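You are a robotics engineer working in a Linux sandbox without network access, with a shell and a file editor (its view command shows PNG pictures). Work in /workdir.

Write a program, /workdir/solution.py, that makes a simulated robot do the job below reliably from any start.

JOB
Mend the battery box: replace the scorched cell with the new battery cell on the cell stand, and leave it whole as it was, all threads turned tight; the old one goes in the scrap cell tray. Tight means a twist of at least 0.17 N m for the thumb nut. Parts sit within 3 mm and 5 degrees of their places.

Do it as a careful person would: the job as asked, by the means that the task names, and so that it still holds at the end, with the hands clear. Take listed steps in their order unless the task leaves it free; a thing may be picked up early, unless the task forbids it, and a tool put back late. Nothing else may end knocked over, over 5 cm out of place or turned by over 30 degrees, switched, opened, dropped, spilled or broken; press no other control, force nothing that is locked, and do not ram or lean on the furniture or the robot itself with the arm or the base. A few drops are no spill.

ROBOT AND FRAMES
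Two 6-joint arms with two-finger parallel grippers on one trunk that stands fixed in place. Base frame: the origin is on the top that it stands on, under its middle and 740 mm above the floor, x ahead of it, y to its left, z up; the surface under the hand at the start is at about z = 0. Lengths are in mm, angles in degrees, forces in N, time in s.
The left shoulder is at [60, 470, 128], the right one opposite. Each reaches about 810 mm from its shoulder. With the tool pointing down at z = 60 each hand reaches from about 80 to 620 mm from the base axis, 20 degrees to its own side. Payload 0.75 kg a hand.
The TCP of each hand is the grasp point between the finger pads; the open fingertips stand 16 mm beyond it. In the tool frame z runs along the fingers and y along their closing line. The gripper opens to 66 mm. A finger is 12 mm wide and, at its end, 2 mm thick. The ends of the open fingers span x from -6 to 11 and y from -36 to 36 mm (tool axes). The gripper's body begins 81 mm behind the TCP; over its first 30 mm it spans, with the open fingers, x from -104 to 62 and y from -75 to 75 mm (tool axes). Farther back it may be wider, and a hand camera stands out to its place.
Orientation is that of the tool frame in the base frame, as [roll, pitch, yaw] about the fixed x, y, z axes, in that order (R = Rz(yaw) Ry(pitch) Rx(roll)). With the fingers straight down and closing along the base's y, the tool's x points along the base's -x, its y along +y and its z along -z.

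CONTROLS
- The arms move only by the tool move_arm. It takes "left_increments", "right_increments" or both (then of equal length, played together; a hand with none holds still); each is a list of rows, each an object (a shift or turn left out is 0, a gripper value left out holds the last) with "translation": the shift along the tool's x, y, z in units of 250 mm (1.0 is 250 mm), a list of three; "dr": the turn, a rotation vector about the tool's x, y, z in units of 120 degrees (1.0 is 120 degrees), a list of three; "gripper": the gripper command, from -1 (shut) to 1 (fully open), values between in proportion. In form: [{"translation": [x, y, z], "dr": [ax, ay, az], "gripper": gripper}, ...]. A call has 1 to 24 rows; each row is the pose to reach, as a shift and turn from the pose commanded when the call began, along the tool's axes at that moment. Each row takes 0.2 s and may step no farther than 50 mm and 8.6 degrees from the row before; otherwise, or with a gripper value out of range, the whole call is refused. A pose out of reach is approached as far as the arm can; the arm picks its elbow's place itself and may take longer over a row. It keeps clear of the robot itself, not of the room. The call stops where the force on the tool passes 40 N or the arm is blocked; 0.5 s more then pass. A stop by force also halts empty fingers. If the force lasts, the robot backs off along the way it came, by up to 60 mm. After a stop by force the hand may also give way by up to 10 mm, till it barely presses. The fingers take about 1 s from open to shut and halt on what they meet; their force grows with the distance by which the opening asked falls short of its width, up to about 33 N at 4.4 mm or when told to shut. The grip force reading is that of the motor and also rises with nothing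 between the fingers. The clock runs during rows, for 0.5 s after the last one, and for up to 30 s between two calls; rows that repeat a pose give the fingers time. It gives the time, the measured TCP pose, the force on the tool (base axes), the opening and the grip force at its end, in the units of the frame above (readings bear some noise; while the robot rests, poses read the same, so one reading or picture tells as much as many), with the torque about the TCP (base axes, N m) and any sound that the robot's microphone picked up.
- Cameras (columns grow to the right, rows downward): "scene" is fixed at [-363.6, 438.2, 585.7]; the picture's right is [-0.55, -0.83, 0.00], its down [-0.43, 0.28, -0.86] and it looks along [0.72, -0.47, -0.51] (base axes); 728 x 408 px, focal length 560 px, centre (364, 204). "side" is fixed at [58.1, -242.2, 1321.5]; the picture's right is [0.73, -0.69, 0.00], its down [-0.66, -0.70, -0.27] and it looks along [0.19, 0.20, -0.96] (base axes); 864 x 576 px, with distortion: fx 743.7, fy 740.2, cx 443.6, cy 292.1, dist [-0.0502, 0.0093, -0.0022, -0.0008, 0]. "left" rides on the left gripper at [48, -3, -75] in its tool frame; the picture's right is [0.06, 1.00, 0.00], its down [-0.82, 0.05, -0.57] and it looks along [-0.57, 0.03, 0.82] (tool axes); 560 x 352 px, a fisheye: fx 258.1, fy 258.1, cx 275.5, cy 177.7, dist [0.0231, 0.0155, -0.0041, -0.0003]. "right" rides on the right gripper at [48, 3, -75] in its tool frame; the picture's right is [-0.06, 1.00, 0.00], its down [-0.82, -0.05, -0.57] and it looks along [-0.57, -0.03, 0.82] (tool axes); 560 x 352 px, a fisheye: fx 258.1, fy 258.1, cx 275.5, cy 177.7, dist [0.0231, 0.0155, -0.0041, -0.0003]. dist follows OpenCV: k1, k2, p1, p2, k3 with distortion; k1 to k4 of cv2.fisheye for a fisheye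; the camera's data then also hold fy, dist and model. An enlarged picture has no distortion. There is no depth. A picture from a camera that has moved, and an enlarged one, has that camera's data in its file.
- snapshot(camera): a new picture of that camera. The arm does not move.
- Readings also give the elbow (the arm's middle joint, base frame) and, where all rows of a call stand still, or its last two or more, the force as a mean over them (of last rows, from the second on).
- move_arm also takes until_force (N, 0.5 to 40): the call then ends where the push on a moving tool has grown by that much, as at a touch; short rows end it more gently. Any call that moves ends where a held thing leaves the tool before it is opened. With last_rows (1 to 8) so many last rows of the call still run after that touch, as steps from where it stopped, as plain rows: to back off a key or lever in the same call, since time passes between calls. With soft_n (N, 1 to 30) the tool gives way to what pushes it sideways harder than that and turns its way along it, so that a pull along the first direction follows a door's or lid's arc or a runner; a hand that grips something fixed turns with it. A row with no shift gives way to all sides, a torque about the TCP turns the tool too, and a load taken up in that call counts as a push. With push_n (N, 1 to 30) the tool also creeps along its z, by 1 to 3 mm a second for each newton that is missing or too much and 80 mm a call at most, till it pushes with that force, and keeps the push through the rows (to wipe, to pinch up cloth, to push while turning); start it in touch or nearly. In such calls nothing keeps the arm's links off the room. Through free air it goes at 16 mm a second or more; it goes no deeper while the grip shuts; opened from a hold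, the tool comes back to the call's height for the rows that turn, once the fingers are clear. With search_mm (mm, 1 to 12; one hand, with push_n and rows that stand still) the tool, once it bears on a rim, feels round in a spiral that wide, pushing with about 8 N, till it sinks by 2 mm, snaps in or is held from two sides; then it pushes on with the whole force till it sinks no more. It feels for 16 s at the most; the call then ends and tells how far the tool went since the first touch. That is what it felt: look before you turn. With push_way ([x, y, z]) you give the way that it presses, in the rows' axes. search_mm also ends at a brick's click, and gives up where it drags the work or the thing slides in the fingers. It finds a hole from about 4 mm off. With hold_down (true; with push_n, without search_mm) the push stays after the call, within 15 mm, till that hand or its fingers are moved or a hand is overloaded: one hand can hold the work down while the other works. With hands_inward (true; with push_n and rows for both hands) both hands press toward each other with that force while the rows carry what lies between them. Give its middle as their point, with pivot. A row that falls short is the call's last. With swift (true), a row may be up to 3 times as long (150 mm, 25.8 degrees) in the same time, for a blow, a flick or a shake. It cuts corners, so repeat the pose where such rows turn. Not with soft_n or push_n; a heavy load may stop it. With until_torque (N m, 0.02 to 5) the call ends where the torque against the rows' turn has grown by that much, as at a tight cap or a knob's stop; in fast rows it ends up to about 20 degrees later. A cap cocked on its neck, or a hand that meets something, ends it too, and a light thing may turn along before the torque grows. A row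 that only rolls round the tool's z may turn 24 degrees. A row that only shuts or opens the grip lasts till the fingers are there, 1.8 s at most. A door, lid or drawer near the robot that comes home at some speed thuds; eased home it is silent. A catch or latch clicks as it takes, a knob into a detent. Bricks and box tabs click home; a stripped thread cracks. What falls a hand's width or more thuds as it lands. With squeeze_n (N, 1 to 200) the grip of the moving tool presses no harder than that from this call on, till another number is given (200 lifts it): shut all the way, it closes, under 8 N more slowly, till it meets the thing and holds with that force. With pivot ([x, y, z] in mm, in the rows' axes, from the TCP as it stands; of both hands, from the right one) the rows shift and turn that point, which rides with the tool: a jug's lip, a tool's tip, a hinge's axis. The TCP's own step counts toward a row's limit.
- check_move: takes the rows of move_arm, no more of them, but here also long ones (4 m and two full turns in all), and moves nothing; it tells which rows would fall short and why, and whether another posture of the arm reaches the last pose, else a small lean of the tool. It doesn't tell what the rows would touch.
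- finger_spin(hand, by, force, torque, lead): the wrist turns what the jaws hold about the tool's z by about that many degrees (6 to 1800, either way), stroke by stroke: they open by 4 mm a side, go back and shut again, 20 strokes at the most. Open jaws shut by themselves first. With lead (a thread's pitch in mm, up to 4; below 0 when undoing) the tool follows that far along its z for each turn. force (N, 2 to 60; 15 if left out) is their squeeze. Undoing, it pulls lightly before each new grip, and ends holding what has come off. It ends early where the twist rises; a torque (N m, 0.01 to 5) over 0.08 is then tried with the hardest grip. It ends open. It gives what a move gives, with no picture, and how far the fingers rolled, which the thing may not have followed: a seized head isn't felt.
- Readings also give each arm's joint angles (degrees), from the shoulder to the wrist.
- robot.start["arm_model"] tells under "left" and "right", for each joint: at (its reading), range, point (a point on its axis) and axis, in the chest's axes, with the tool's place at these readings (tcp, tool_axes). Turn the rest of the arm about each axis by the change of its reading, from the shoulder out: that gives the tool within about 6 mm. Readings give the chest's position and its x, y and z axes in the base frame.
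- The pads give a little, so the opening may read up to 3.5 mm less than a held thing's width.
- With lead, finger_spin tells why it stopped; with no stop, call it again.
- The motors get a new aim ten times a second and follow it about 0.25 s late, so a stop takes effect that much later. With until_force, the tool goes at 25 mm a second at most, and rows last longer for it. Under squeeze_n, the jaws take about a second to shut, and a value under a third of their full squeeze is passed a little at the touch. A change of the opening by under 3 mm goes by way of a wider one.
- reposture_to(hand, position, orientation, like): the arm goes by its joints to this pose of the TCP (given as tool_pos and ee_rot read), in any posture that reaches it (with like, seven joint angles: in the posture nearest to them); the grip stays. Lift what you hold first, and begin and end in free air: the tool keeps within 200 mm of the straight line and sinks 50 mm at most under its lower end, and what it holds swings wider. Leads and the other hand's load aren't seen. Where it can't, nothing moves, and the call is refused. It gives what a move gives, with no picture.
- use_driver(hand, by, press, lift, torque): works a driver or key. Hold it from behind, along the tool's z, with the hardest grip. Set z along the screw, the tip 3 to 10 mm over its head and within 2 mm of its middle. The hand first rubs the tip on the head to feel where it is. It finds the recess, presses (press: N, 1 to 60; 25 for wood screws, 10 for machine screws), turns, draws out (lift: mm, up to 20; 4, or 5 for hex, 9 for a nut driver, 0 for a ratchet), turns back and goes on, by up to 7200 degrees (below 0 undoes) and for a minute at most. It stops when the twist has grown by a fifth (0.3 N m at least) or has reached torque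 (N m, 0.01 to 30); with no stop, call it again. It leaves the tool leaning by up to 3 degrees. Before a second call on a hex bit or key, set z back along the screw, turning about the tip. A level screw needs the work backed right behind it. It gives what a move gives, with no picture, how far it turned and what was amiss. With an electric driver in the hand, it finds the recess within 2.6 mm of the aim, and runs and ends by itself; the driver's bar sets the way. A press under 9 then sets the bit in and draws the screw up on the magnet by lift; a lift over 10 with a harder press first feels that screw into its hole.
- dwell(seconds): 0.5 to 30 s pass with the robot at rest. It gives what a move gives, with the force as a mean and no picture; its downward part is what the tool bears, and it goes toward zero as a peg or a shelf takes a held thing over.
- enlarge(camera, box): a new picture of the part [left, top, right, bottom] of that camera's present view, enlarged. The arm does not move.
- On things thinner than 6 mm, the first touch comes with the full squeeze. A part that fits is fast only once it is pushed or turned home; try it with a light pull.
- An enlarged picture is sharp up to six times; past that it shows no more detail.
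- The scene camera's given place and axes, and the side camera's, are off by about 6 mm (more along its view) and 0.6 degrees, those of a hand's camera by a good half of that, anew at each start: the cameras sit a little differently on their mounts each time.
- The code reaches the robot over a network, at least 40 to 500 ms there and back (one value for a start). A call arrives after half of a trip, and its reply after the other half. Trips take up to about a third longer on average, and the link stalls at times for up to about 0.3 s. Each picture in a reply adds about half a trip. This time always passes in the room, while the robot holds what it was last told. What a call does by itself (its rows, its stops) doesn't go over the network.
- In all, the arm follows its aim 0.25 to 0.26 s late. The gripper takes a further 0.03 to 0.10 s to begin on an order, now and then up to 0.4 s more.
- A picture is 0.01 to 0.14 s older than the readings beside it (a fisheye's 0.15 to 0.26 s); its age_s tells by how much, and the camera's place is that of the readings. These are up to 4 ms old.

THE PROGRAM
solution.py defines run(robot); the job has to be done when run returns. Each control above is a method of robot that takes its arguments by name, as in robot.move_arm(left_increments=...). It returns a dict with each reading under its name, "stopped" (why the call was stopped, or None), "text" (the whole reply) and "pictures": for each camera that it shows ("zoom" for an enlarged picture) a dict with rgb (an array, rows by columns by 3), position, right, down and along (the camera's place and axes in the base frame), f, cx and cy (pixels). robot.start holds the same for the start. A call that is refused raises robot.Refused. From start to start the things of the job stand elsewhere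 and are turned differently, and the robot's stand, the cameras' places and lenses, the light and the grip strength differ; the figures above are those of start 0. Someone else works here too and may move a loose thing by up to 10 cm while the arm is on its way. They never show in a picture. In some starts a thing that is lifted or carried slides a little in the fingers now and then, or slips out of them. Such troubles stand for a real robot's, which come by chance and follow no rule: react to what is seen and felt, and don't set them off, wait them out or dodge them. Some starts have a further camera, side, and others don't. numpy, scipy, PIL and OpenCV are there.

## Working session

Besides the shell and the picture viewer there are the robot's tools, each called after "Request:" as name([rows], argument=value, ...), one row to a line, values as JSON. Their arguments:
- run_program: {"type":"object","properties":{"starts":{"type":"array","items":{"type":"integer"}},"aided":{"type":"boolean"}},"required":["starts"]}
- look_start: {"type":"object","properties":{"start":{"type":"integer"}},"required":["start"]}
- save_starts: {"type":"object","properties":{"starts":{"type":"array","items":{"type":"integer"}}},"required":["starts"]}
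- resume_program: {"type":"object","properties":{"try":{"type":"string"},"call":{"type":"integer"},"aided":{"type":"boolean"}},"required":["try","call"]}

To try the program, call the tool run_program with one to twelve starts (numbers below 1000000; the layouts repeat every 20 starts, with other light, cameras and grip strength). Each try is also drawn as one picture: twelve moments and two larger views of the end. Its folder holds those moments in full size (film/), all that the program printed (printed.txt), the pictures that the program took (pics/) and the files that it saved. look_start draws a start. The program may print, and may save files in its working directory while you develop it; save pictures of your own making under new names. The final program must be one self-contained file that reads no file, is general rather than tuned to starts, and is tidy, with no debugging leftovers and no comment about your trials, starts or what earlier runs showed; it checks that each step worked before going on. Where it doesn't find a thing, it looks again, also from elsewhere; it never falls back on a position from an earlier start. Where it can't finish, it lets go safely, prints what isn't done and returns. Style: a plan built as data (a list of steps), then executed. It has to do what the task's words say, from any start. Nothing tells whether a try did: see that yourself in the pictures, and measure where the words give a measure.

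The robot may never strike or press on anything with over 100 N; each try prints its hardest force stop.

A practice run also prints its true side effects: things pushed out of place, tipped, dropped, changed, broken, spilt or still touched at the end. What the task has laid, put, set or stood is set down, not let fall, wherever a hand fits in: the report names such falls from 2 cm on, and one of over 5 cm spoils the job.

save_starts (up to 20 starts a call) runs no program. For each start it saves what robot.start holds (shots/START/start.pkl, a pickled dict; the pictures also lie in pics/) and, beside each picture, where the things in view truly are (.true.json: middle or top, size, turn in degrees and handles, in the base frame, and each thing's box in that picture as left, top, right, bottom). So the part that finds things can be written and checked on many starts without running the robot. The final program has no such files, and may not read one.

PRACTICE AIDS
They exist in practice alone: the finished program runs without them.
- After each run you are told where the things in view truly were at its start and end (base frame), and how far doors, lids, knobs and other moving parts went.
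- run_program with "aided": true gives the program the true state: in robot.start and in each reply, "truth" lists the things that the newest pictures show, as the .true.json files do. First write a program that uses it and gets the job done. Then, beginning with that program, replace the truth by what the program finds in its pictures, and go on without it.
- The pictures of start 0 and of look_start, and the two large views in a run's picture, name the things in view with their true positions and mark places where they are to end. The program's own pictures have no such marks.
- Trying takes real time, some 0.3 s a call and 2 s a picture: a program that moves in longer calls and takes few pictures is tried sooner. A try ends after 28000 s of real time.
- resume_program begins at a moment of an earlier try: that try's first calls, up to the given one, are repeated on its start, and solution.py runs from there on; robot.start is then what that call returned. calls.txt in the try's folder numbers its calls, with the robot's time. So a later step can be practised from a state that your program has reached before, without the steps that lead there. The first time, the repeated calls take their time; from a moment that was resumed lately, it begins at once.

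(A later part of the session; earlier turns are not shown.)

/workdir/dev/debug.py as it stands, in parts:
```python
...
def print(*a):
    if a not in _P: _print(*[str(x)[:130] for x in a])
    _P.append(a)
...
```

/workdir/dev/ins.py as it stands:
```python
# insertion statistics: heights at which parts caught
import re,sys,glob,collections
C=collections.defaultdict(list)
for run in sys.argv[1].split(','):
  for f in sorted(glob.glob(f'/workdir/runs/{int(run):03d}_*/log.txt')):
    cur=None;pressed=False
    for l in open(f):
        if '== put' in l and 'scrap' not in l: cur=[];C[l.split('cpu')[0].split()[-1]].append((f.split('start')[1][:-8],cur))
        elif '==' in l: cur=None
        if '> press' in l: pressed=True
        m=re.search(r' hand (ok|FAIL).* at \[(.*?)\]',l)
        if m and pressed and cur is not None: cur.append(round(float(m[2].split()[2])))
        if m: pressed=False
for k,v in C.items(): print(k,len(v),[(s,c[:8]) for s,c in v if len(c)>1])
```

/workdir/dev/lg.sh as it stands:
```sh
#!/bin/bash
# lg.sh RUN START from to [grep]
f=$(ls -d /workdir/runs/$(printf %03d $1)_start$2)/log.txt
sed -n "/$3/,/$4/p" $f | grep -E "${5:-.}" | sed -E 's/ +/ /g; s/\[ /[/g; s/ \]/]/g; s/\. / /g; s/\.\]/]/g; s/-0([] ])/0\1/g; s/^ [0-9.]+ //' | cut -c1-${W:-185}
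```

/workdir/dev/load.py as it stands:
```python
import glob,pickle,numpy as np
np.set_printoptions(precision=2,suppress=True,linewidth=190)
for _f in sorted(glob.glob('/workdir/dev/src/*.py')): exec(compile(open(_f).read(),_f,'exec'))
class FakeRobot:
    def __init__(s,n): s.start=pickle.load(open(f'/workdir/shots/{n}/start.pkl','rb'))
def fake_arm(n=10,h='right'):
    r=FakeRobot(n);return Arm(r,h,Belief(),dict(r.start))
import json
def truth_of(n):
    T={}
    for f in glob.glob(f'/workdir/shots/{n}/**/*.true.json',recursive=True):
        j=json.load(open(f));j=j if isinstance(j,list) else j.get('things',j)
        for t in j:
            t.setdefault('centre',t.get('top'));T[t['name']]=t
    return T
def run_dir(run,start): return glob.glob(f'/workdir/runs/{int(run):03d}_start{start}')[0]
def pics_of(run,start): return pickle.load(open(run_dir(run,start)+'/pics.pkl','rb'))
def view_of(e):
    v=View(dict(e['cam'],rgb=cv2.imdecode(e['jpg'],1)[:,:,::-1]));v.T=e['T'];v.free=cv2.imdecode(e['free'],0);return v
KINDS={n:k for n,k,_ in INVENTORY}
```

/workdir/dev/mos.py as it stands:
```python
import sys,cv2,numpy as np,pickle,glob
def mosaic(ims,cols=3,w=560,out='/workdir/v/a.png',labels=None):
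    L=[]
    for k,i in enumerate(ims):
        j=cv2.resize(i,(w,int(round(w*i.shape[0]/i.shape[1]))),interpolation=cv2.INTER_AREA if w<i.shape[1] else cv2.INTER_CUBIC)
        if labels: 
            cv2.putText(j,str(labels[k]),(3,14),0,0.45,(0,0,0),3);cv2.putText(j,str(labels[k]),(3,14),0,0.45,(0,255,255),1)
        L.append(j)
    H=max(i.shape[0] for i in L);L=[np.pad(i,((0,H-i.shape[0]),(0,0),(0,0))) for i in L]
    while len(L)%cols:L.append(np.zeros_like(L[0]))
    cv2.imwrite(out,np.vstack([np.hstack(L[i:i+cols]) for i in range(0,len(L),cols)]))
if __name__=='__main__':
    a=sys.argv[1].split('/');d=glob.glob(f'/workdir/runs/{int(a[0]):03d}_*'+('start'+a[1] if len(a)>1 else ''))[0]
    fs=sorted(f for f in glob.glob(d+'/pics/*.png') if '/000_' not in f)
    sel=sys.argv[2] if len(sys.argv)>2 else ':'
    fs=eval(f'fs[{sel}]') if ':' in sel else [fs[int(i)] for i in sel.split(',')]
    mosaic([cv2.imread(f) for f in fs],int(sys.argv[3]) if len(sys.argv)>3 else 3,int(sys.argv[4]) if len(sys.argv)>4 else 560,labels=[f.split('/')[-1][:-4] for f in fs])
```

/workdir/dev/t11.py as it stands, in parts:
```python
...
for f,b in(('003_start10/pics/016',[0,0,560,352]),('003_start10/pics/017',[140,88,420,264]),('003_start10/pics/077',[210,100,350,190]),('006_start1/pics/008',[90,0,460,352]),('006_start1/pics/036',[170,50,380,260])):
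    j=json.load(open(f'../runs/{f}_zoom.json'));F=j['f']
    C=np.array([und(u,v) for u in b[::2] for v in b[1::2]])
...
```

Request:
run_program(starts=[201,204,211,209,302,305,307,308,312,314,316,317], aided=true)

```text
start 201: the program ran to its end; ended at 1607 s after 961 calls; force stops 0; side effects: none; picture: runs/030_start201/film.png
truly, at the start (base frame, mm): battery cell middle [180.0, -131.0, 33.0], turned -143.0 degrees; battery hood middle [260.0, -40.0, 63.0], turned -90.0 degrees; thumb nut middle [260.0, 26.0, 109.0], turned -90.0 degrees; thumb nut middle [260.0, -106.0, 109.0], turned -90.0 degrees; scrap cell tray top [240.0, 290.0, 3.0], turned -90.0 degrees; battery box leaflet middle [496.0, 84.0, 133.0], turned -86.0 degrees; cell carrier middle [260.0, -40.0, 60.0], turned -90.0 degrees; scrap cell tray middle [240.0, 290.0, 15.0], turned -90.0 degrees; cell stand middle [200.0, -280.0, 9.0], turned -90.0 degrees; steel weight middle [-15.0, 160.0, 10.0], turned -92.0 degrees
truly, at the end (base frame, mm): battery cell middle [260.0, -62.0, 45.0], turned -124.0 degrees; battery hood middle [261.0, -39.0, 63.0], turned -90.0 degrees; thumb nut middle [260.0, 26.0, 109.0], turned -119.0 degrees; thumb nut middle [260.0, -106.0, 109.0], turned -169.0 degrees; scorched cell middle [239.0, 290.0, 37.0], turned -90.0 degrees; scrap cell tray top [240.0, 290.0, 3.0], turned -90.0 degrees; scrap cell tray middle [240.0, 290.0, 15.0], turned -90.0 degrees; cell stand middle [200.0, -280.0, 9.0], turned -90.0 degrees
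put back the contact bar: the bar has slipped out of the fingers
Done: the cell is replaced, the box closed and both nuts are tight.
t 1607.2 calls 961 pics 157

start 204: the program ran to its end; ended at 689 s after 400 calls; force stops 0; side effects: none; picture: runs/030_start204/film.png
truly, at the start (base frame, mm): battery cell middle [227.0, -236.0, 33.0], turned -121.0 degrees; battery hood middle [160.0, -90.0, 63.0], turned -90.0 degrees; thumb nut middle [160.0, -24.0, 109.0], turned -90.0 degrees; thumb nut middle [160.0, -156.0, 109.0], turned -90.0 degrees; scrap cell tray top [140.0, 240.0, 3.0], turned -90.0 degrees; battery box leaflet middle [382.0, -170.0, 133.0], turned -91.0 degrees; cell carrier middle [160.0, -90.0, 60.0], turned -90.0 degrees; cell stand middle [100.0, -330.0, 9.0], turned -90.0 degrees; scrap cell tray middle [140.0, 240.0, 15.0], turned -90.0 degrees
truly, at the end (base frame, mm): battery cell middle [160.0, -44.0, 45.0], turned -90.0 degrees; battery cell middle [159.0, -67.0, 45.0], turned -90.0 degrees; battery cell middle [160.0, -91.0, 45.0], turned -90.0 degrees; battery cell middle [227.0, -236.0, 33.0], turned -121.0 degrees; battery cell middle [160.0, -137.0, 45.0], turned -90.0 degrees; cell spacer middle [159.0, -91.0, 74.0], turned -90.0 degrees; contact bar middle [246.0, -637.0, 4.0], turned -89.0 degrees; protection board middle [324.0, -555.0, 5.0], turned -59.0 degrees; battery hood middle [-80.0, -222.0, 39.0], turned -90.0 degrees; thumb nut middle [50.0, -173.0, 8.0], turned 76.0 degrees; thumb nut middle [-9.0, -173.0, 8.0], turned 55.0 degrees; scorched cell middle [160.0, -114.0, 45.0], turned -90.0 degrees; scrap cell tray top [140.0, 240.0, 3.0], turned -90.0 degrees; cell stand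 middle [100.0, -330.0, 9.0], turned -90.0 degrees; battery box leaflet middle [382.0, -170.0, 133.0], turned -91.0 degrees; scrap cell tray middle [140.0, 240.0, 15.0], turned -90.0 degrees
take off the spacer: there is no room on the table for the spacer
set down what is held: there is no room on the table for the spacer
Not done: take off the spacer; tell which cell is scorched; put the scorched cell in the scrap tray; put in the new cell; put back the space
t 689.2 calls 400 pics 72

start 211: the program ran to its end; ended at 1543 s after 979 calls; force stops 0; side effects: none; picture: runs/030_start211/film.png
truly, at the start (base frame, mm): battery cell middle [78.0, -137.0, 33.0], turned -86.0 degrees; battery hood middle [210.0, -90.0, 63.0], turned -90.0 degrees; thumb nut middle [210.0, -24.0, 109.0], turned -90.0 degrees; thumb nut middle [210.0, -156.0, 109.0], turned -90.0 degrees; scrap cell tray top [190.0, 240.0, 3.0], turned -90.0 degrees; battery box leaflet middle [395.0, -146.0, 133.0], turned -85.0 degrees; cell carrier middle [210.0, -90.0, 60.0], turned -90.0 degrees; scrap cell tray middle [190.0, 240.0, 15.0], turned -90.0 degrees; cell stand middle [150.0, -330.0, 9.0], turned -90.0 degrees; steel weight middle [-65.0, 110.0, 10.0], turned -92.0 degrees
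truly, at the end (base frame, mm): battery cell middle [210.0, -113.0, 45.0], turned -86.0 degrees; battery hood middle [210.0, -91.0, 63.0], turned -90.0 degrees; thumb nut middle [211.0, -24.0, 109.0], turned -16.0 degrees; thumb nut middle [210.0, -156.0, 109.0], turned -34.0 degrees; scorched cell middle [190.0, 240.0, 37.0], turned -70.0 degrees; scrap cell tray top [190.0, 240.0, 3.0], turned -90.0 degrees; cell stand middle [150.0, -330.0, 9.0], turned -90.0 degrees; scrap cell tray middle [190.0, 240.0, 15.0], turned -90.0 degrees; battery box leaflet middle [395.0, -146.0, 133.0], turned -85.0 degrees
Done: the cell is replaced, the box closed and both nuts are tight.
t 1543.0 calls 979 pics 152

start 209: the program ran to its end; ended at 1811 s after 955 calls; force stops 0; side effects: none; picture: runs/030_start209/film.png
truly, at the start (base frame, mm): battery cell middle [335.0, -53.0, 33.0], turned 150.0 degrees; battery hood middle [210.0, -90.0, 63.0], turned -90.0 degrees; thumb nut middle [210.0, -24.0, 109.0], turned -90.0 degrees; thumb nut middle [210.0, -156.0, 109.0], turned -90.0 degrees; scrap cell tray top [190.0, 240.0, 3.0], turned -90.0 degrees; battery box leaflet middle [506.0, -58.0, 133.0], turned -96.0 degrees; cell carrier middle [210.0, -90.0, 60.0], turned -90.0 degrees; cell stand middle [150.0, -330.0, 9.0], turned -90.0 degrees; scrap cell tray middle [190.0, 240.0, 15.0], turned -90.0 degrees
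truly, at the end (base frame, mm): battery cell middle [210.0, -113.0, 45.0], turned 125.0 degrees; battery hood middle [210.0, -89.0, 63.0], turned -90.0 degrees; thumb nut middle [211.0, -24.0, 109.0], turned 15.0 degrees; thumb nut middle [210.0, -156.0, 109.0], turned 81.0 degrees; scorched cell middle [190.0, 241.0, 37.0], turned -110.0 degrees; scrap cell tray top [190.0, 240.0, 3.0], turned -90.0 degrees; cell stand middle [150.0, -330.0, 9.0], turned -90.0 degrees; scrap cell tray middle [190.0, 240.0, 15.0], turned -90.0 degrees
Done: the cell is replaced, the box closed and both nuts are tight.
t 1810.7 calls 955 pics 153

start 302: the program ran to its end; ended at 1774 s after 998 calls; force stops 0; side effects: none; picture: runs/030_start302/film.png
truly, at the start (base frame, mm): battery cell middle [178.0, -207.0, 33.0], turned -66.0 degrees; battery hood middle [310.0, 10.0, 63.0], turned -90.0 degrees; thumb nut middle [310.0, 76.0, 109.0], turned -90.0 degrees; thumb nut middle [310.0, -56.0, 109.0], turned -90.0 degrees; scrap cell tray top [290.0, 340.0, 3.0], turned -90.0 degrees; battery box leaflet middle [499.0, -124.0, 133.0], turned -84.0 degrees; cell carrier middle [310.0, 10.0, 60.0], turned -90.0 degrees; cell stand middle [250.0, -230.0, 9.0], turned -90.0 degrees; scrap cell tray middle [290.0, 340.0, 15.0], turned -90.0 degrees; steel weight middle [35.0, 210.0, 10.0], turned -92.0 degrees
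truly, at the end (base frame, mm): battery cell middle [309.0, -13.0, 45.0], turned -48.0 degrees; battery hood middle [310.0, 10.0, 63.0], turned -90.0 degrees; thumb nut middle [310.0, 77.0, 109.0], turned -11.0 degrees; thumb nut middle [310.0, -55.0, 109.0], turned -16.0 degrees; scorched cell middle [289.0, 340.0, 37.0], turned -110.0 degrees; scrap cell tray top [290.0, 340.0, 3.0], turned -90.0 degrees; scrap cell tray middle [290.0, 340.0, 15.0], turned -90.0 degrees; cell stand middle [250.0, -230.0, 9.0], turned -90.0 degrees; battery box leaflet middle [499.0, -124.0, 133.0], turned -84.0 degrees
Done: the cell is replaced, the box closed and both nuts are tight.
t 1774.4 calls 998 pics 157

start 305: the program ran to its end; ended at 1468 s after 971 calls; force stops 0; side effects: none; picture: runs/030_start305/film.png
truly, at the start (base frame, mm): battery cell middle [115.0, -69.0, 33.0], turned -177.0 degrees; battery hood middle [210.0, -90.0, 63.0], turned -90.0 degrees; thumb nut middle [210.0, -24.0, 109.0], turned -90.0 degrees; thumb nut middle [210.0, -156.0, 109.0], turned -90.0 degrees; scrap cell tray top [190.0, 240.0, 3.0], turned -90.0 degrees; battery box leaflet middle [417.0, -230.0, 133.0], turned -110.0 degrees; cell carrier middle [210.0, -90.0, 60.0], turned -90.0 degrees; scrap cell tray middle [190.0, 240.0, 15.0], turned -90.0 degrees; cell stand middle [150.0, -330.0, 9.0], turned -90.0 degrees
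truly, at the end (base frame, mm): battery cell middle [210.0, -113.0, 45.0], turned -156.0 degrees; battery hood middle [210.0, -91.0, 63.0], turned -91.0 degrees; thumb nut middle [211.0, -24.0, 109.0], turned 19.0 degrees; thumb nut middle [210.0, -156.0, 109.0], turned -20.0 degrees; scorched cell middle [190.0, 240.0, 37.0], turned -51.0 degrees; scrap cell tray top [190.0, 240.0, 3.0], turned -90.0 degrees; cell stand middle [150.0, -330.0, 9.0], turned -90.0 degrees; battery box leaflet middle [417.0, -230.0, 133.0], turned -110.0 degrees; scrap cell tray middle [190.0, 240.0, 15.0], turned -90.0 degrees
Done: the cell is replaced, the box closed and both nuts are tight.
t 1468.5 calls 971 pics 156

start 307: the program ran to its end; ended at 1492 s after 974 calls; force stops 0; side effects: none; picture: runs/030_start307/film.png
truly, at the start (base frame, mm): battery cell middle [53.0, -131.0, 33.0], turned 78.0 degrees; battery hood middle [160.0, -90.0, 63.0], turned -90.0 degrees; thumb nut middle [160.0, -24.0, 109.0], turned -90.0 degrees; thumb nut middle [160.0, -156.0, 109.0], turned -90.0 degrees; scrap cell tray top [140.0, 240.0, 3.0], turned -90.0 degrees; battery box leaflet middle [360.0, -179.0, 133.0], turned -74.0 degrees; cell carrier middle [160.0, -90.0, 60.0], turned -90.0 degrees; cell stand middle [100.0, -330.0, 9.0], turned -90.0 degrees; scrap cell tray middle [140.0, 240.0, 15.0], turned -90.0 degrees
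truly, at the end (base frame, mm): battery cell middle [160.0, -113.0, 45.0], turned 77.0 degrees; battery hood middle [159.0, -91.0, 63.0], turned -90.0 degrees; thumb nut middle [161.0, -24.0, 109.0], turned -25.0 degrees; thumb nut middle [159.0, -156.0, 109.0], turned -94.0 degrees; scorched cell middle [139.0, 239.0, 37.0], turned 170.0 degrees; scrap cell tray top [140.0, 240.0, 3.0], turned -90.0 degrees; battery box leaflet middle [360.0, -179.0, 133.0], turned -74.0 degrees; cell stand middle [100.0, -330.0, 9.0], turned -90.0 degrees; scrap cell tray middle [140.0, 240.0, 15.0], turned -90.0 degrees
Done: the cell is replaced, the box closed and both nuts are tight.
t 1492.1 calls 974 pics 153

start 308: the program ran to its end; ended at 1451 s after 948 calls; force stops 0; side effects: none; picture: runs/030_start308/film.png
truly, at the start (base frame, mm): battery cell middle [233.0, -103.0, 33.0], turned 39.0 degrees; battery hood middle [110.0, -40.0, 63.0], turned -90.0 degrees; thumb nut middle [110.0, 26.0, 109.0], turned -90.0 degrees; thumb nut middle [110.0, -106.0, 109.0], turned -90.0 degrees; scrap cell tray top [90.0, 290.0, 3.0], turned -90.0 degrees; battery box leaflet middle [373.0, -171.0, 133.0], turned -92.0 degrees; cell carrier middle [110.0, -40.0, 60.0], turned -90.0 degrees; scrap cell tray middle [90.0, 290.0, 15.0], turned -90.0 degrees
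truly, at the end (base frame, mm): battery cell middle [110.0, -63.0, 45.0], turned -40.0 degrees; battery hood middle [109.0, -41.0, 63.0], turned -90.0 degrees; thumb nut middle [111.0, 26.0, 109.0], turned -17.0 degrees; thumb nut middle [109.0, -106.0, 109.0], turned -25.0 degrees; scorched cell middle [92.0, 289.0, 37.0], turned -70.0 degrees; scrap cell tray top [90.0, 290.0, 3.0], turned -90.0 degrees; battery box leaflet middle [373.0, -171.0, 133.0], turned -92.0 degrees; scrap cell tray middle [90.0, 290.0, 15.0], turned -90.0 degrees; cell stand middle [50.0, -280.0, 9.0], turned -90.0 degrees
truly, parts that move: window handle turns from 0 (shut) to 90 (open) degrees: 0 at the start, 0 to 0 on the way, 0 at the end
Done: the cell is replaced, the box closed and both nuts are tight.
t 1450.7 calls 948 pics 152

start 312: the program ran to its end; ended at 1428 s after 974 calls; force stops 0; side effects: none; picture: runs/030_start312/film.png
truly, at the start (base frame, mm): battery cell middle [339.0, -268.0, 33.0], turned -19.0 degrees; battery hood middle [310.0, -90.0, 63.0], turned -90.0 degrees; thumb nut middle [310.0, -24.0, 109.0], turned -90.0 degrees; thumb nut middle [310.0, -156.0, 109.0], turned -90.0 degrees; scrap cell tray top [290.0, 240.0, 3.0], turned -90.0 degrees; cell stand middle [250.0, -330.0, 9.0], turned -90.0 degrees; battery box leaflet middle [541.0, -213.0, 133.0], turned -71.0 degrees; scrap cell tray middle [290.0, 240.0, 15.0], turned -90.0 degrees; cell carrier middle [310.0, -90.0, 60.0], turned -90.0 degrees; steel weight middle [35.0, 110.0, 10.0], turned -92.0 degrees
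truly, at the end (base frame, mm): battery cell middle [310.0, -112.0, 45.0], turned 24.0 degrees; battery hood middle [310.0, -89.0, 63.0], turned -90.0 degrees; thumb nut middle [311.0, -24.0, 109.0], turned -22.0 degrees; thumb nut middle [310.0, -156.0, 109.0], turned -17.0 degrees; scorched cell middle [290.0, 240.0, 37.0], turned -50.0 degrees; scrap cell tray top [290.0, 240.0, 3.0], turned -90.0 degrees; cell stand middle [250.0, -330.0, 9.0], turned -90.0 degrees; scrap cell tray middle [290.0, 240.0, 15.0], turned -90.0 degrees; battery box leaflet middle [541.0, -213.0, 133.0], turned -71.0 degrees
Done: the cell is replaced, the box closed and both nuts are tight.
t 1427.6 calls 974 pics 154

start 314: the program ran to its end; ended at 1727 s after 992 calls; force stops 0; side effects: none; picture: runs/030_start314/film.png
truly, at the start (base frame, mm): battery cell middle [289.0, -27.0, 33.0], turned -6.0 degrees; battery hood middle [160.0, -40.0, 63.0], turned -90.0 degrees; thumb nut middle [160.0, 26.0, 109.0], turned -90.0 degrees; thumb nut middle [160.0, -106.0, 109.0], turned -90.0 degrees; scrap cell tray top [140.0, 290.0, 3.0], turned -90.0 degrees; battery box leaflet middle [449.0, -86.0, 133.0], turned -90.0 degrees; cell carrier middle [160.0, -40.0, 60.0], turned -90.0 degrees; cell stand middle [100.0, -280.0, 9.0], turned -90.0 degrees; scrap cell tray middle [140.0, 290.0, 15.0], turned -90.0 degrees
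truly, at the end (base frame, mm): battery cell middle [160.0, -63.0, 45.0], turned 32.0 degrees; battery hood middle [160.0, -41.0, 63.0], turned -90.0 degrees; thumb nut middle [161.0, 26.0, 109.0], turned 87.0 degrees; thumb nut middle [159.0, -106.0, 109.0], turned -116.0 degrees; scorched cell middle [141.0, 288.0, 37.0], turned -70.0 degrees; scrap cell tray top [140.0, 290.0, 3.0], turned -90.0 degrees; scrap cell tray middle [140.0, 290.0, 15.0], turned -90.0 degrees; cell stand middle [100.0, -280.0, 9.0], turned -90.0 degrees
Done: the cell is replaced, the box closed and both nuts are tight.
t 1727.2 calls 992 pics 155

start 316: the program ran to its end; ended at 1556 s after 991 calls; force stops 0; side effects: none; picture: runs/030_start316/film.png
truly, at the start (base frame, mm): battery cell middle [57.0, -166.0, 33.0], turned 122.0 degrees; battery hood middle [210.0, -90.0, 63.0], turned -90.0 degrees; thumb nut middle [210.0, -24.0, 109.0], turned -90.0 degrees; thumb nut middle [210.0, -156.0, 109.0], turned -90.0 degrees; scrap cell tray top [190.0, 240.0, 3.0], turned -90.0 degrees; battery box leaflet middle [430.0, -155.0, 133.0], turned -107.0 degrees; cell carrier middle [210.0, -90.0, 60.0], turned -90.0 degrees; scrap cell tray middle [190.0, 240.0, 15.0], turned -90.0 degrees; cell stand middle [150.0, -330.0, 9.0], turned -90.0 degrees
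truly, at the end (base frame, mm): battery cell middle [210.0, -114.0, 45.0], turned 123.0 degrees; battery hood middle [210.0, -89.0, 63.0], turned -90.0 degrees; thumb nut middle [211.0, -24.0, 109.0], turned -19.0 degrees; thumb nut middle [210.0, -156.0, 109.0], turned -22.0 degrees; scorched cell middle [190.0, 240.0, 37.0], turned -150.0 degrees; scrap cell tray top [190.0, 240.0, 3.0], turned -90.0 degrees; cell stand middle [150.0, -330.0, 9.0], turned -90.0 degrees; scrap cell tray middle [190.0, 240.0, 15.0], turned -90.0 degrees; battery box leaflet middle [430.0, -155.0, 133.0], turned -107.0 degrees
put back the spacer: the spacer is not seen where it should be
Done: the cell is replaced, the box closed and both nuts are tight.
t 1555.8 calls 991 pics 158

start 317: the program ran to its end; ended at 1779 s after 1037 calls; force stops 0; side effects: none; picture: runs/030_start317/film.png
truly, at the start (base frame, mm): battery cell middle [55.0, -125.0, 33.0], turned -149.0 degrees; battery hood middle [210.0, -90.0, 63.0], turned -90.0 degrees; thumb nut middle [210.0, -24.0, 109.0], turned -90.0 degrees; thumb nut middle [210.0, -156.0, 109.0], turned -90.0 degrees; scrap cell tray top [190.0, 240.0, 3.0], turned -90.0 degrees; battery box leaflet middle [409.0, -169.0, 133.0], turned -103.0 degrees; cell carrier middle [210.0, -90.0, 60.0], turned -90.0 degrees; scrap cell tray middle [190.0, 240.0, 15.0], turned -90.0 degrees; cell stand middle [150.0, -330.0, 9.0], turned -90.0 degrees
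truly, at the end (base frame, mm): battery cell middle [210.0, -112.0, 45.0], turned -148.0 degrees; battery hood middle [210.0, -90.0, 63.0], turned -90.0 degrees; thumb nut middle [211.0, -24.0, 109.0], turned 154.0 degrees; thumb nut middle [209.0, -156.0, 109.0], turned -44.0 degrees; scorched cell middle [190.0, 239.0, 37.0], turned -150.0 degrees; scrap cell tray top [190.0, 240.0, 3.0], turned -90.0 degrees; cell stand middle [150.0, -330.0, 9.0], turned -90.0 degrees; scrap cell tray middle [190.0, 240.0, 15.0], turned -90.0 degrees; battery box leaflet middle [409.0, -169.0, 133.0], turned -103.0 degrees
put back the board: the board does not sit in its place
Done: the cell is replaced, the box closed and both nuts are tight.
t 1778.8 calls 1037 pics 164
```

```bash
cd /workdir/dev; cat > nuts.py <<'E'
import re,sys,glob
for f in sorted(glob.glob(f'/workdir/runs/{int(sys.argv[1]):03d}_*/log.txt')):
    s=open(f).read();parts=re.split(r'== ',s)
    for side in('left','right'):
        out=[]
        for key in('put on the','screw down the','tighten the'):
            p=''.join(x for x in parts if x.startswith(f'{key} {side}'))
            y=re.findall(side+r' nut \w+ \w+ .*TRUE \[.*? (\S+?)\.\] tilt (\S+) yaw (\S+)\.0',p)
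            if y: out.append('%s>%s(z%s)'%(y[0][2],y[-1][2],y[-1][0]))
            if key[0]=='s': r=re.findall(r'roll 234 q6 (\S+)',p);out.append('%dx,%s'%(len(r),r[-1] if r else ''))
            if key[0]=='t': out.append(' '.join(m[1:] if m[0]=='0' else m for m in re.findall(r'roll [13] .* M(\S+)',p)[4:]))
        print(f.split('start')[1][:-8],side[0],*out)
E
python3 nuts.py 30
```

```text
201 l 73>-86(z115) -86>-86(z115) 10x,42 -97>-119(z109) .09 .06 .19 .20 .25 .29 .32 .28 .26 .43 .35 .42
201 r 162>-138(z115) -138>-138(z115) 10x,-51 -144>-169(z109) .06 .06 .16 .15 .22 .23 .23 .32 .35 .29 .40
204 l 0x, 
204 r 0x, 
209 l 69>70(z115) 70>70(z115) 10x,-14 33>15(z109) .07 .13 .29 .30 .30 .34 .34 .40 .39
209 r 72>115(z115) 115>115(z115) 10x,-44 105>81(z109) .09 .09 .18 .23 .22 .27 .28 .31 .31 .27 .26 .31 .36 .38 .44
211 l 95>15(z115) 15>15(z115) 10x,-39 2>-16(z109) .07 .09 .21 .29 .28 .31 .36 .39 .43
211 r -126>15(z115) 15>15(z115) 10x,-28 -13>-34(z109) .11 .06 .25 .26 .23 .28 .24 .21 .30 .31 .33 .36 .37 .39
302 l 16>16(z115) 16>16(z115) 10x,44 4>-11(z109) .13 .07 .26 .27 .30 .35 .38 .39
302 r 16>15(z115) 15>15(z115) 10x,-47 5>-16(z109) .11 .09 .27 .22 .24 .31 .33 .35 .38 .39
305 l 70>48(z115) 48>48(z115) 10x,-42 34>19(z109) .10 .10 .23 .28 .29 .37 .33 .37
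305 r -7>13(z115) 13>13(z115) 10x,-47 4>-20(z109) .07 .09 .24 .25 .29 .31 .36 .34 .40 .42
307 l 29>9(z115) 9>9(z115) 10x,-48 -1>-25(z109) .11 .07 .21 .26 .23 .25 .31 .32 .38 .34 .39
307 r -5>-66(z115) -66>-66(z115) 10x,-45 -79>-94(z109) .04 .07 .16 .26 .25 .34 .26 .40
308 l 38>15(z115) 15>15(z115) 10x,35 -5>-17(z109) .11 .11 .28 .31 .33 .39 .32 .37
308 r 16>13(z115) 13>13(z115) 10x,-49 4>-25(z109) .12 .12 .23 .24 .29 .27 .38 .37 .34 .38 .41 .38 .42
312 l -7>14(z115) 14>14(z115) 10x,-42 2>-22(z109) .14 .10 .21 .25 .28 .32 .38 .37 .38 .40 .45
312 r -85>15(z115) 15>15(z115) 10x,-43 4>-17(z109) .13 .11 .21 .26 .30 .29 .36 .36 .43 .40
314 l 135>115(z115) 115>115(z115) 10x,37 102>87(z109) .11 .07 .26 .28 .29 .34 .40 .39
314 r 115>-85(z115) -85>-85(z115) 10x,-39 -105>-116(z109) -0.02 .07 .34 .27 .32 .22 .28 .34 .36 .36
316 l -85>15(z115) 15>15(z115) 10x,-40 2>-19(z109) .15 .10 .21 .31 .28 .34 .37 .38 .43 .43
316 r -27>14(z115) 14>14(z115) 10x,-46 2>-22(z109) .13 .09 .26 .22 .25 .29 .30 .36 .32 .48 .41
317 l -90>-169(z115) -169>-169(z115) 10x,-42 178>154(z109) .12 .13 .23 .28 .34 .31 .34 .34 .46 .39 .46
317 r -28>13(z115) 13>13(z115) 10x,-7 -33>-44(z109) .15 .12 .29 .30 .38 .43 .42
```

```bash
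cd /workdir/dev; cat > t35.py <<'E'
# relief maps at a step: t35.py run starts title
from load import *
from mos import mosaic
import sys
ims=[]
for st in sys.argv[2].split(','):
    S=pickle.load(open(run_dir(sys.argv[1],st)+'/states.pkl','rb'));S=S.get(sys.argv[3],S['end'])
    H=S['standing'];im=cv2.applyColorMap(np.uint8(np.clip(H/280*255,0,255)),cv2.COLORMAP_TURBO);im[H==0]=255;im=cv2.resize(im,None,fx=5,fy=5,interpolation=0)
    for y in(-470,470):
        for r in(210,560): cv2.circle(im,(int((y+755)/2),int(365/2)),r//2,(255,0,255),1)
    ims.append(im[::-1,::-1].copy())
mosaic(ims,2,700,labels=sys.argv[2].split(','))
E
python3 t35.py 30 204,307,305,317 "tell which cell is scorched"; python3 ins.py 30; grep -c "> rock" ../runs/030*/log.txt | tr '\n' ' ' | sed 's/..\/runs\///g'; grep -h "hold " ../runs/030*/log.txt | grep -v "overlap 0$" | cut -c1-120;  W=150 ./lg.sh 30 317 "put back the board" "put back the hood" | grep -B22 -A3 TROUBLE
```

```text
cell 11 [('201', [21, 13]), ('209', [18, 12]), ('211', [20, 12]), ('302', [22, 12]), ('305', [20, 12]), ('307', [20, 12]), ('308', [8, 13]), ('312', [21, 12]), ('314', [18, 12]), ('316', [4, 12]), ('317', [21, 12])]
spacer 11 [('302', [91, 69]), ('316', [98, 67])]
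bar 11 []
board 11 [('201', [20, 88]), ('317', [86, 87])]
hood 11 []
nut 22 []
030_start201/log.txt:0 030_start204/log.txt:0 030_start209/log.txt:1 030_start211/log.txt:0 030_start302/log.txt:2 030_start305/log.txt:1 030_start307/log.txt:1 030_start308/log.txt:0 030_start312/log.txt:1 030_start314/log.txt:0 030_start316/log.txt:2 030_start317/log.txt:0  288.5 c155   > take_hold left left nut
 424.0 c213   > take_hold right right nut
 481.9 c251   > take_hold right hood
 538.1 c289   > take_hold right board
 593.9 c328   > take_hold right bar
 648.6 c367   > take_hold right spacer
 717.7 c415   > take_hold right scorched cell
 778.6 c454   > take_hold left scorched cell
 835.8 c492   > take_hold right new cell
 906.1 c548   > take_hold right spacer
 980.0 c604   > take_hold right bar
1054.9 c653   > take_hold right board
1117.7 c701   > take_hold right hood
1177.7 c746   > take_hold right right nut
1349.4 c824   > take_hold left left nut
 255.3 c151   > take_hold right left nut
 387.4 c212   > take_hold right right nut
 447.6 c258   > take_hold right hood
 494.4 c294   > take_hold right board
 564.6 c339   > take_hold right bar
 635.2 c383   > take_hold right spacer
 311.4 c147   > take_hold right left nut
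 474.2 c209   > take_hold right right nut
 537.2 c243   > take_hold right hood
 598.5 c281   > take_hold right board
 662.1 c321   > take_hold right bar
 729.5 c361   > take_hold right spacer
 811.3 c409   > take_hold right scorched cell
 883.5 c449   > take_hold left scorched cell
 954.2 c488   > take_hold right new cell
1028.0 c536   > take_hold right spacer
1111.7 c590   > take_hold right bar
1196.5 c646   > take_hold right board
1268.6 c692   > take_hold right hood
1334.0 c735   > take_hold right right nut
1520.0 c815   > take_hold right left nut
 264.8 c153   > take_hold right left nut
 404.7 c213   > take_hold right right nut
 463.3 c253   > take_hold right hood
 515.9 c292   > take_hold right board
 578.7 c333   > take_hold right bar
 635.9 c375   > take_hold right spacer
 709.6 c424   > take_hold right scorched cell
 771.2 c467   > take_hold left scorched cell
 828.9 c508   > take_hold right new cell
 884.3 c555   > take_hold right spacer
 950.2 c608   > take_hold right bar
1008.5 c659   > take_hold right board
1072.7 c708   > take_hold right hood
1132.2 c755   > take_hold right right nut
1301.5 c838   > take_hold right left nut
 304.3 c150   > take_hold left left nut
 453.1 c212   > take_hold right right nut
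 516.2 c250   > take_hold left hood
 607.8 c308   > take_hold right board
 662.8 c346   > take_hold right bar
 720.0 c383   > take_hold right spacer
 790.7 c428   > take_hold right scorched cell
 857.2 c467   > take_hold left scorched cell
 921.0 c507   > take_hold right new cell
 991.0 c555   > take_hold right spacer
1095.7 c631   > take_hold right bar
1162.8 c681   > take_hold right board
1245.3 c735   > take_hold left hood
1321.3 c784   > take_hold right right nut
1506.3 c864   > take_hold left left nut
 261.6 c151   > take_hold right left nut
 408.4 c222   > take_hold right right nut
 459.5 c259   > take_hold right hood
 510.9 c299   > take_hold right board
 563.8 c337   > take_hold right bar
 615.2 c377   > take_hold right spacer
 677.4 c426   > take_hold right scorched cell
 737.0 c467   > take_hold left scorched cell
 791.4 c507   > take_hold right new cell
 844.1 c550   > take_hold right spacer
 916.3 c613   > take_hold right bar
 971.8 c661   > take_hold right board
1031.7 c711   > take_hold right hood
1080.5 c753   > take_hold right right nut
1244.4 c841   > take_hold right left nut
 260.9 c150   > take_hold right left nut
 393.5 c212   > take_hold right right nut
 438.6 c251   > take_hold right hood
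 486.4 c289   > take_hold right board
 549.3 c331   > take_hold right bar
 600.8 c370   > take_hold right spacer
 670.7 c419   > take_hold right scorched cell
 728.8 c459   > take_hold left scorched cell
 787.8 c500   > take_hold right new cell
 840.5 c546   > take_hold right spacer
 903.7 c600   > take_hold right bar
 960.0 c649   > take_hold right board
1023.1 c698   > take_hold right hood
1082.7 c746   > take_hold right right nut
1242.8 c824   > take_hold right left nut
 281.4 c163   > take_hold left left nut
 416.8 c225   > take_hold right right nut
 460.1 c262   > take_hold right hood
 507.5 c300   > take_hold right board
 561.2 c339   > take_hold right bar
 614.0 c379   > take_hold right spacer
 694.6 c431   > take_hold left scorched cell
 759.9 c476   > take_hold right new cell
 815.7 c524   > take_hold right spacer
 879.0 c578   > take_hold right bar
 936.8 c629   > take_hold right board
 993.0 c678   > take_hold right hood
1045.6 c724   > take_hold right right nut
1205.8 c803   > take_hold left left nut
 248.9 c150   > take_hold right left nut
 376.0 c211   > take_hold right right nut
 423.3 c250   > take_hold right hood
 473.4 c293   > take_hold right board
 521.8 c333   > take_hold right bar
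 581.2 c379   > take_hold right spacer
 643.8 c425   > take_hold right scorched cell
 702.5 c466   > take_hold left scorched cell
 752.5 c505   > take_hold right new cell
 804.7 c551   > take_hold right spacer
 865.9 c604   > take_hold right bar
 928.7 c661   > take_hold right board
 981.0 c708   > take_hold right hood
1031.6 c752   > take_hold right right nut
1192.0 c830   > take_hold right left nut
 306.8 c158   > take_hold left left nut
 457.7 c220   > take_hold right right nut
 516.6 c257   > take_hold right hood
 575.4 c298   > take_hold right board
 636.7 c339   > take_hold right bar
 699.7 c380   > take_hold right spacer
 771.0 c425   > take_hold right scorched cell
 849.9 c473   > take_hold left scorched cell
 916.6 c514   > take_hold right new cell
 980.7 c561   > take_hold right spacer
1053.5 c614   > take_hold right bar
1130.6 c672   > take_hold right board
1195.1 c718   > take_hold right hood
1274.5 c774   > take_hold right right nut
1457.8 c855   > take_hold left left nut
 261.9 c150   > take_hold right left nut
 407.1 c212   > take_hold right right nut
 460.5 c250   > take_hold right hood
 512.4 c289   > take_hold right board
 565.8 c329   > take_hold right bar
 628.3 c371   > take_hold right spacer
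 698.2 c419   > take_hold right scorched cell
 754.5 c456   > take_hold left scorched cell
 809.4 c497   > take_hold right new cell
 904.7 c559   > take_hold right spacer
 986.5 c624   > take_hold right bar
1051.0 c677   > take_hold right board
1110.6 c729   > take_hold right hood
1164.0 c775   > take_hold right right nut
1323.3 c854   > take_hold right left nut
 296.1 c154   > take_hold right left nut
 446.6 c217   > take_hold right right nut
 505.4 c254   > take_hold right hood
 564.3 c291   > take_hold right board
 628.4 c331   > take_hold right bar
 689.9 c370   > take_hold right spacer
 774.5 c420   > take_hold right scorched cell
 838.8 c459   > take_hold left scorched cell
 900.5 c498   > take_hold right new cell
 967.9 c545   > take_hold right spacer
1045.3 c600   > take_hold right bar
1116.3 c651   > take_hold right board
1185.0 c702   > take_hold right board
1251.5 c753   > take_hold right hood
1312.0 c797   > take_hold right right nut
1501.5 c886   > take_hold right left nut
```

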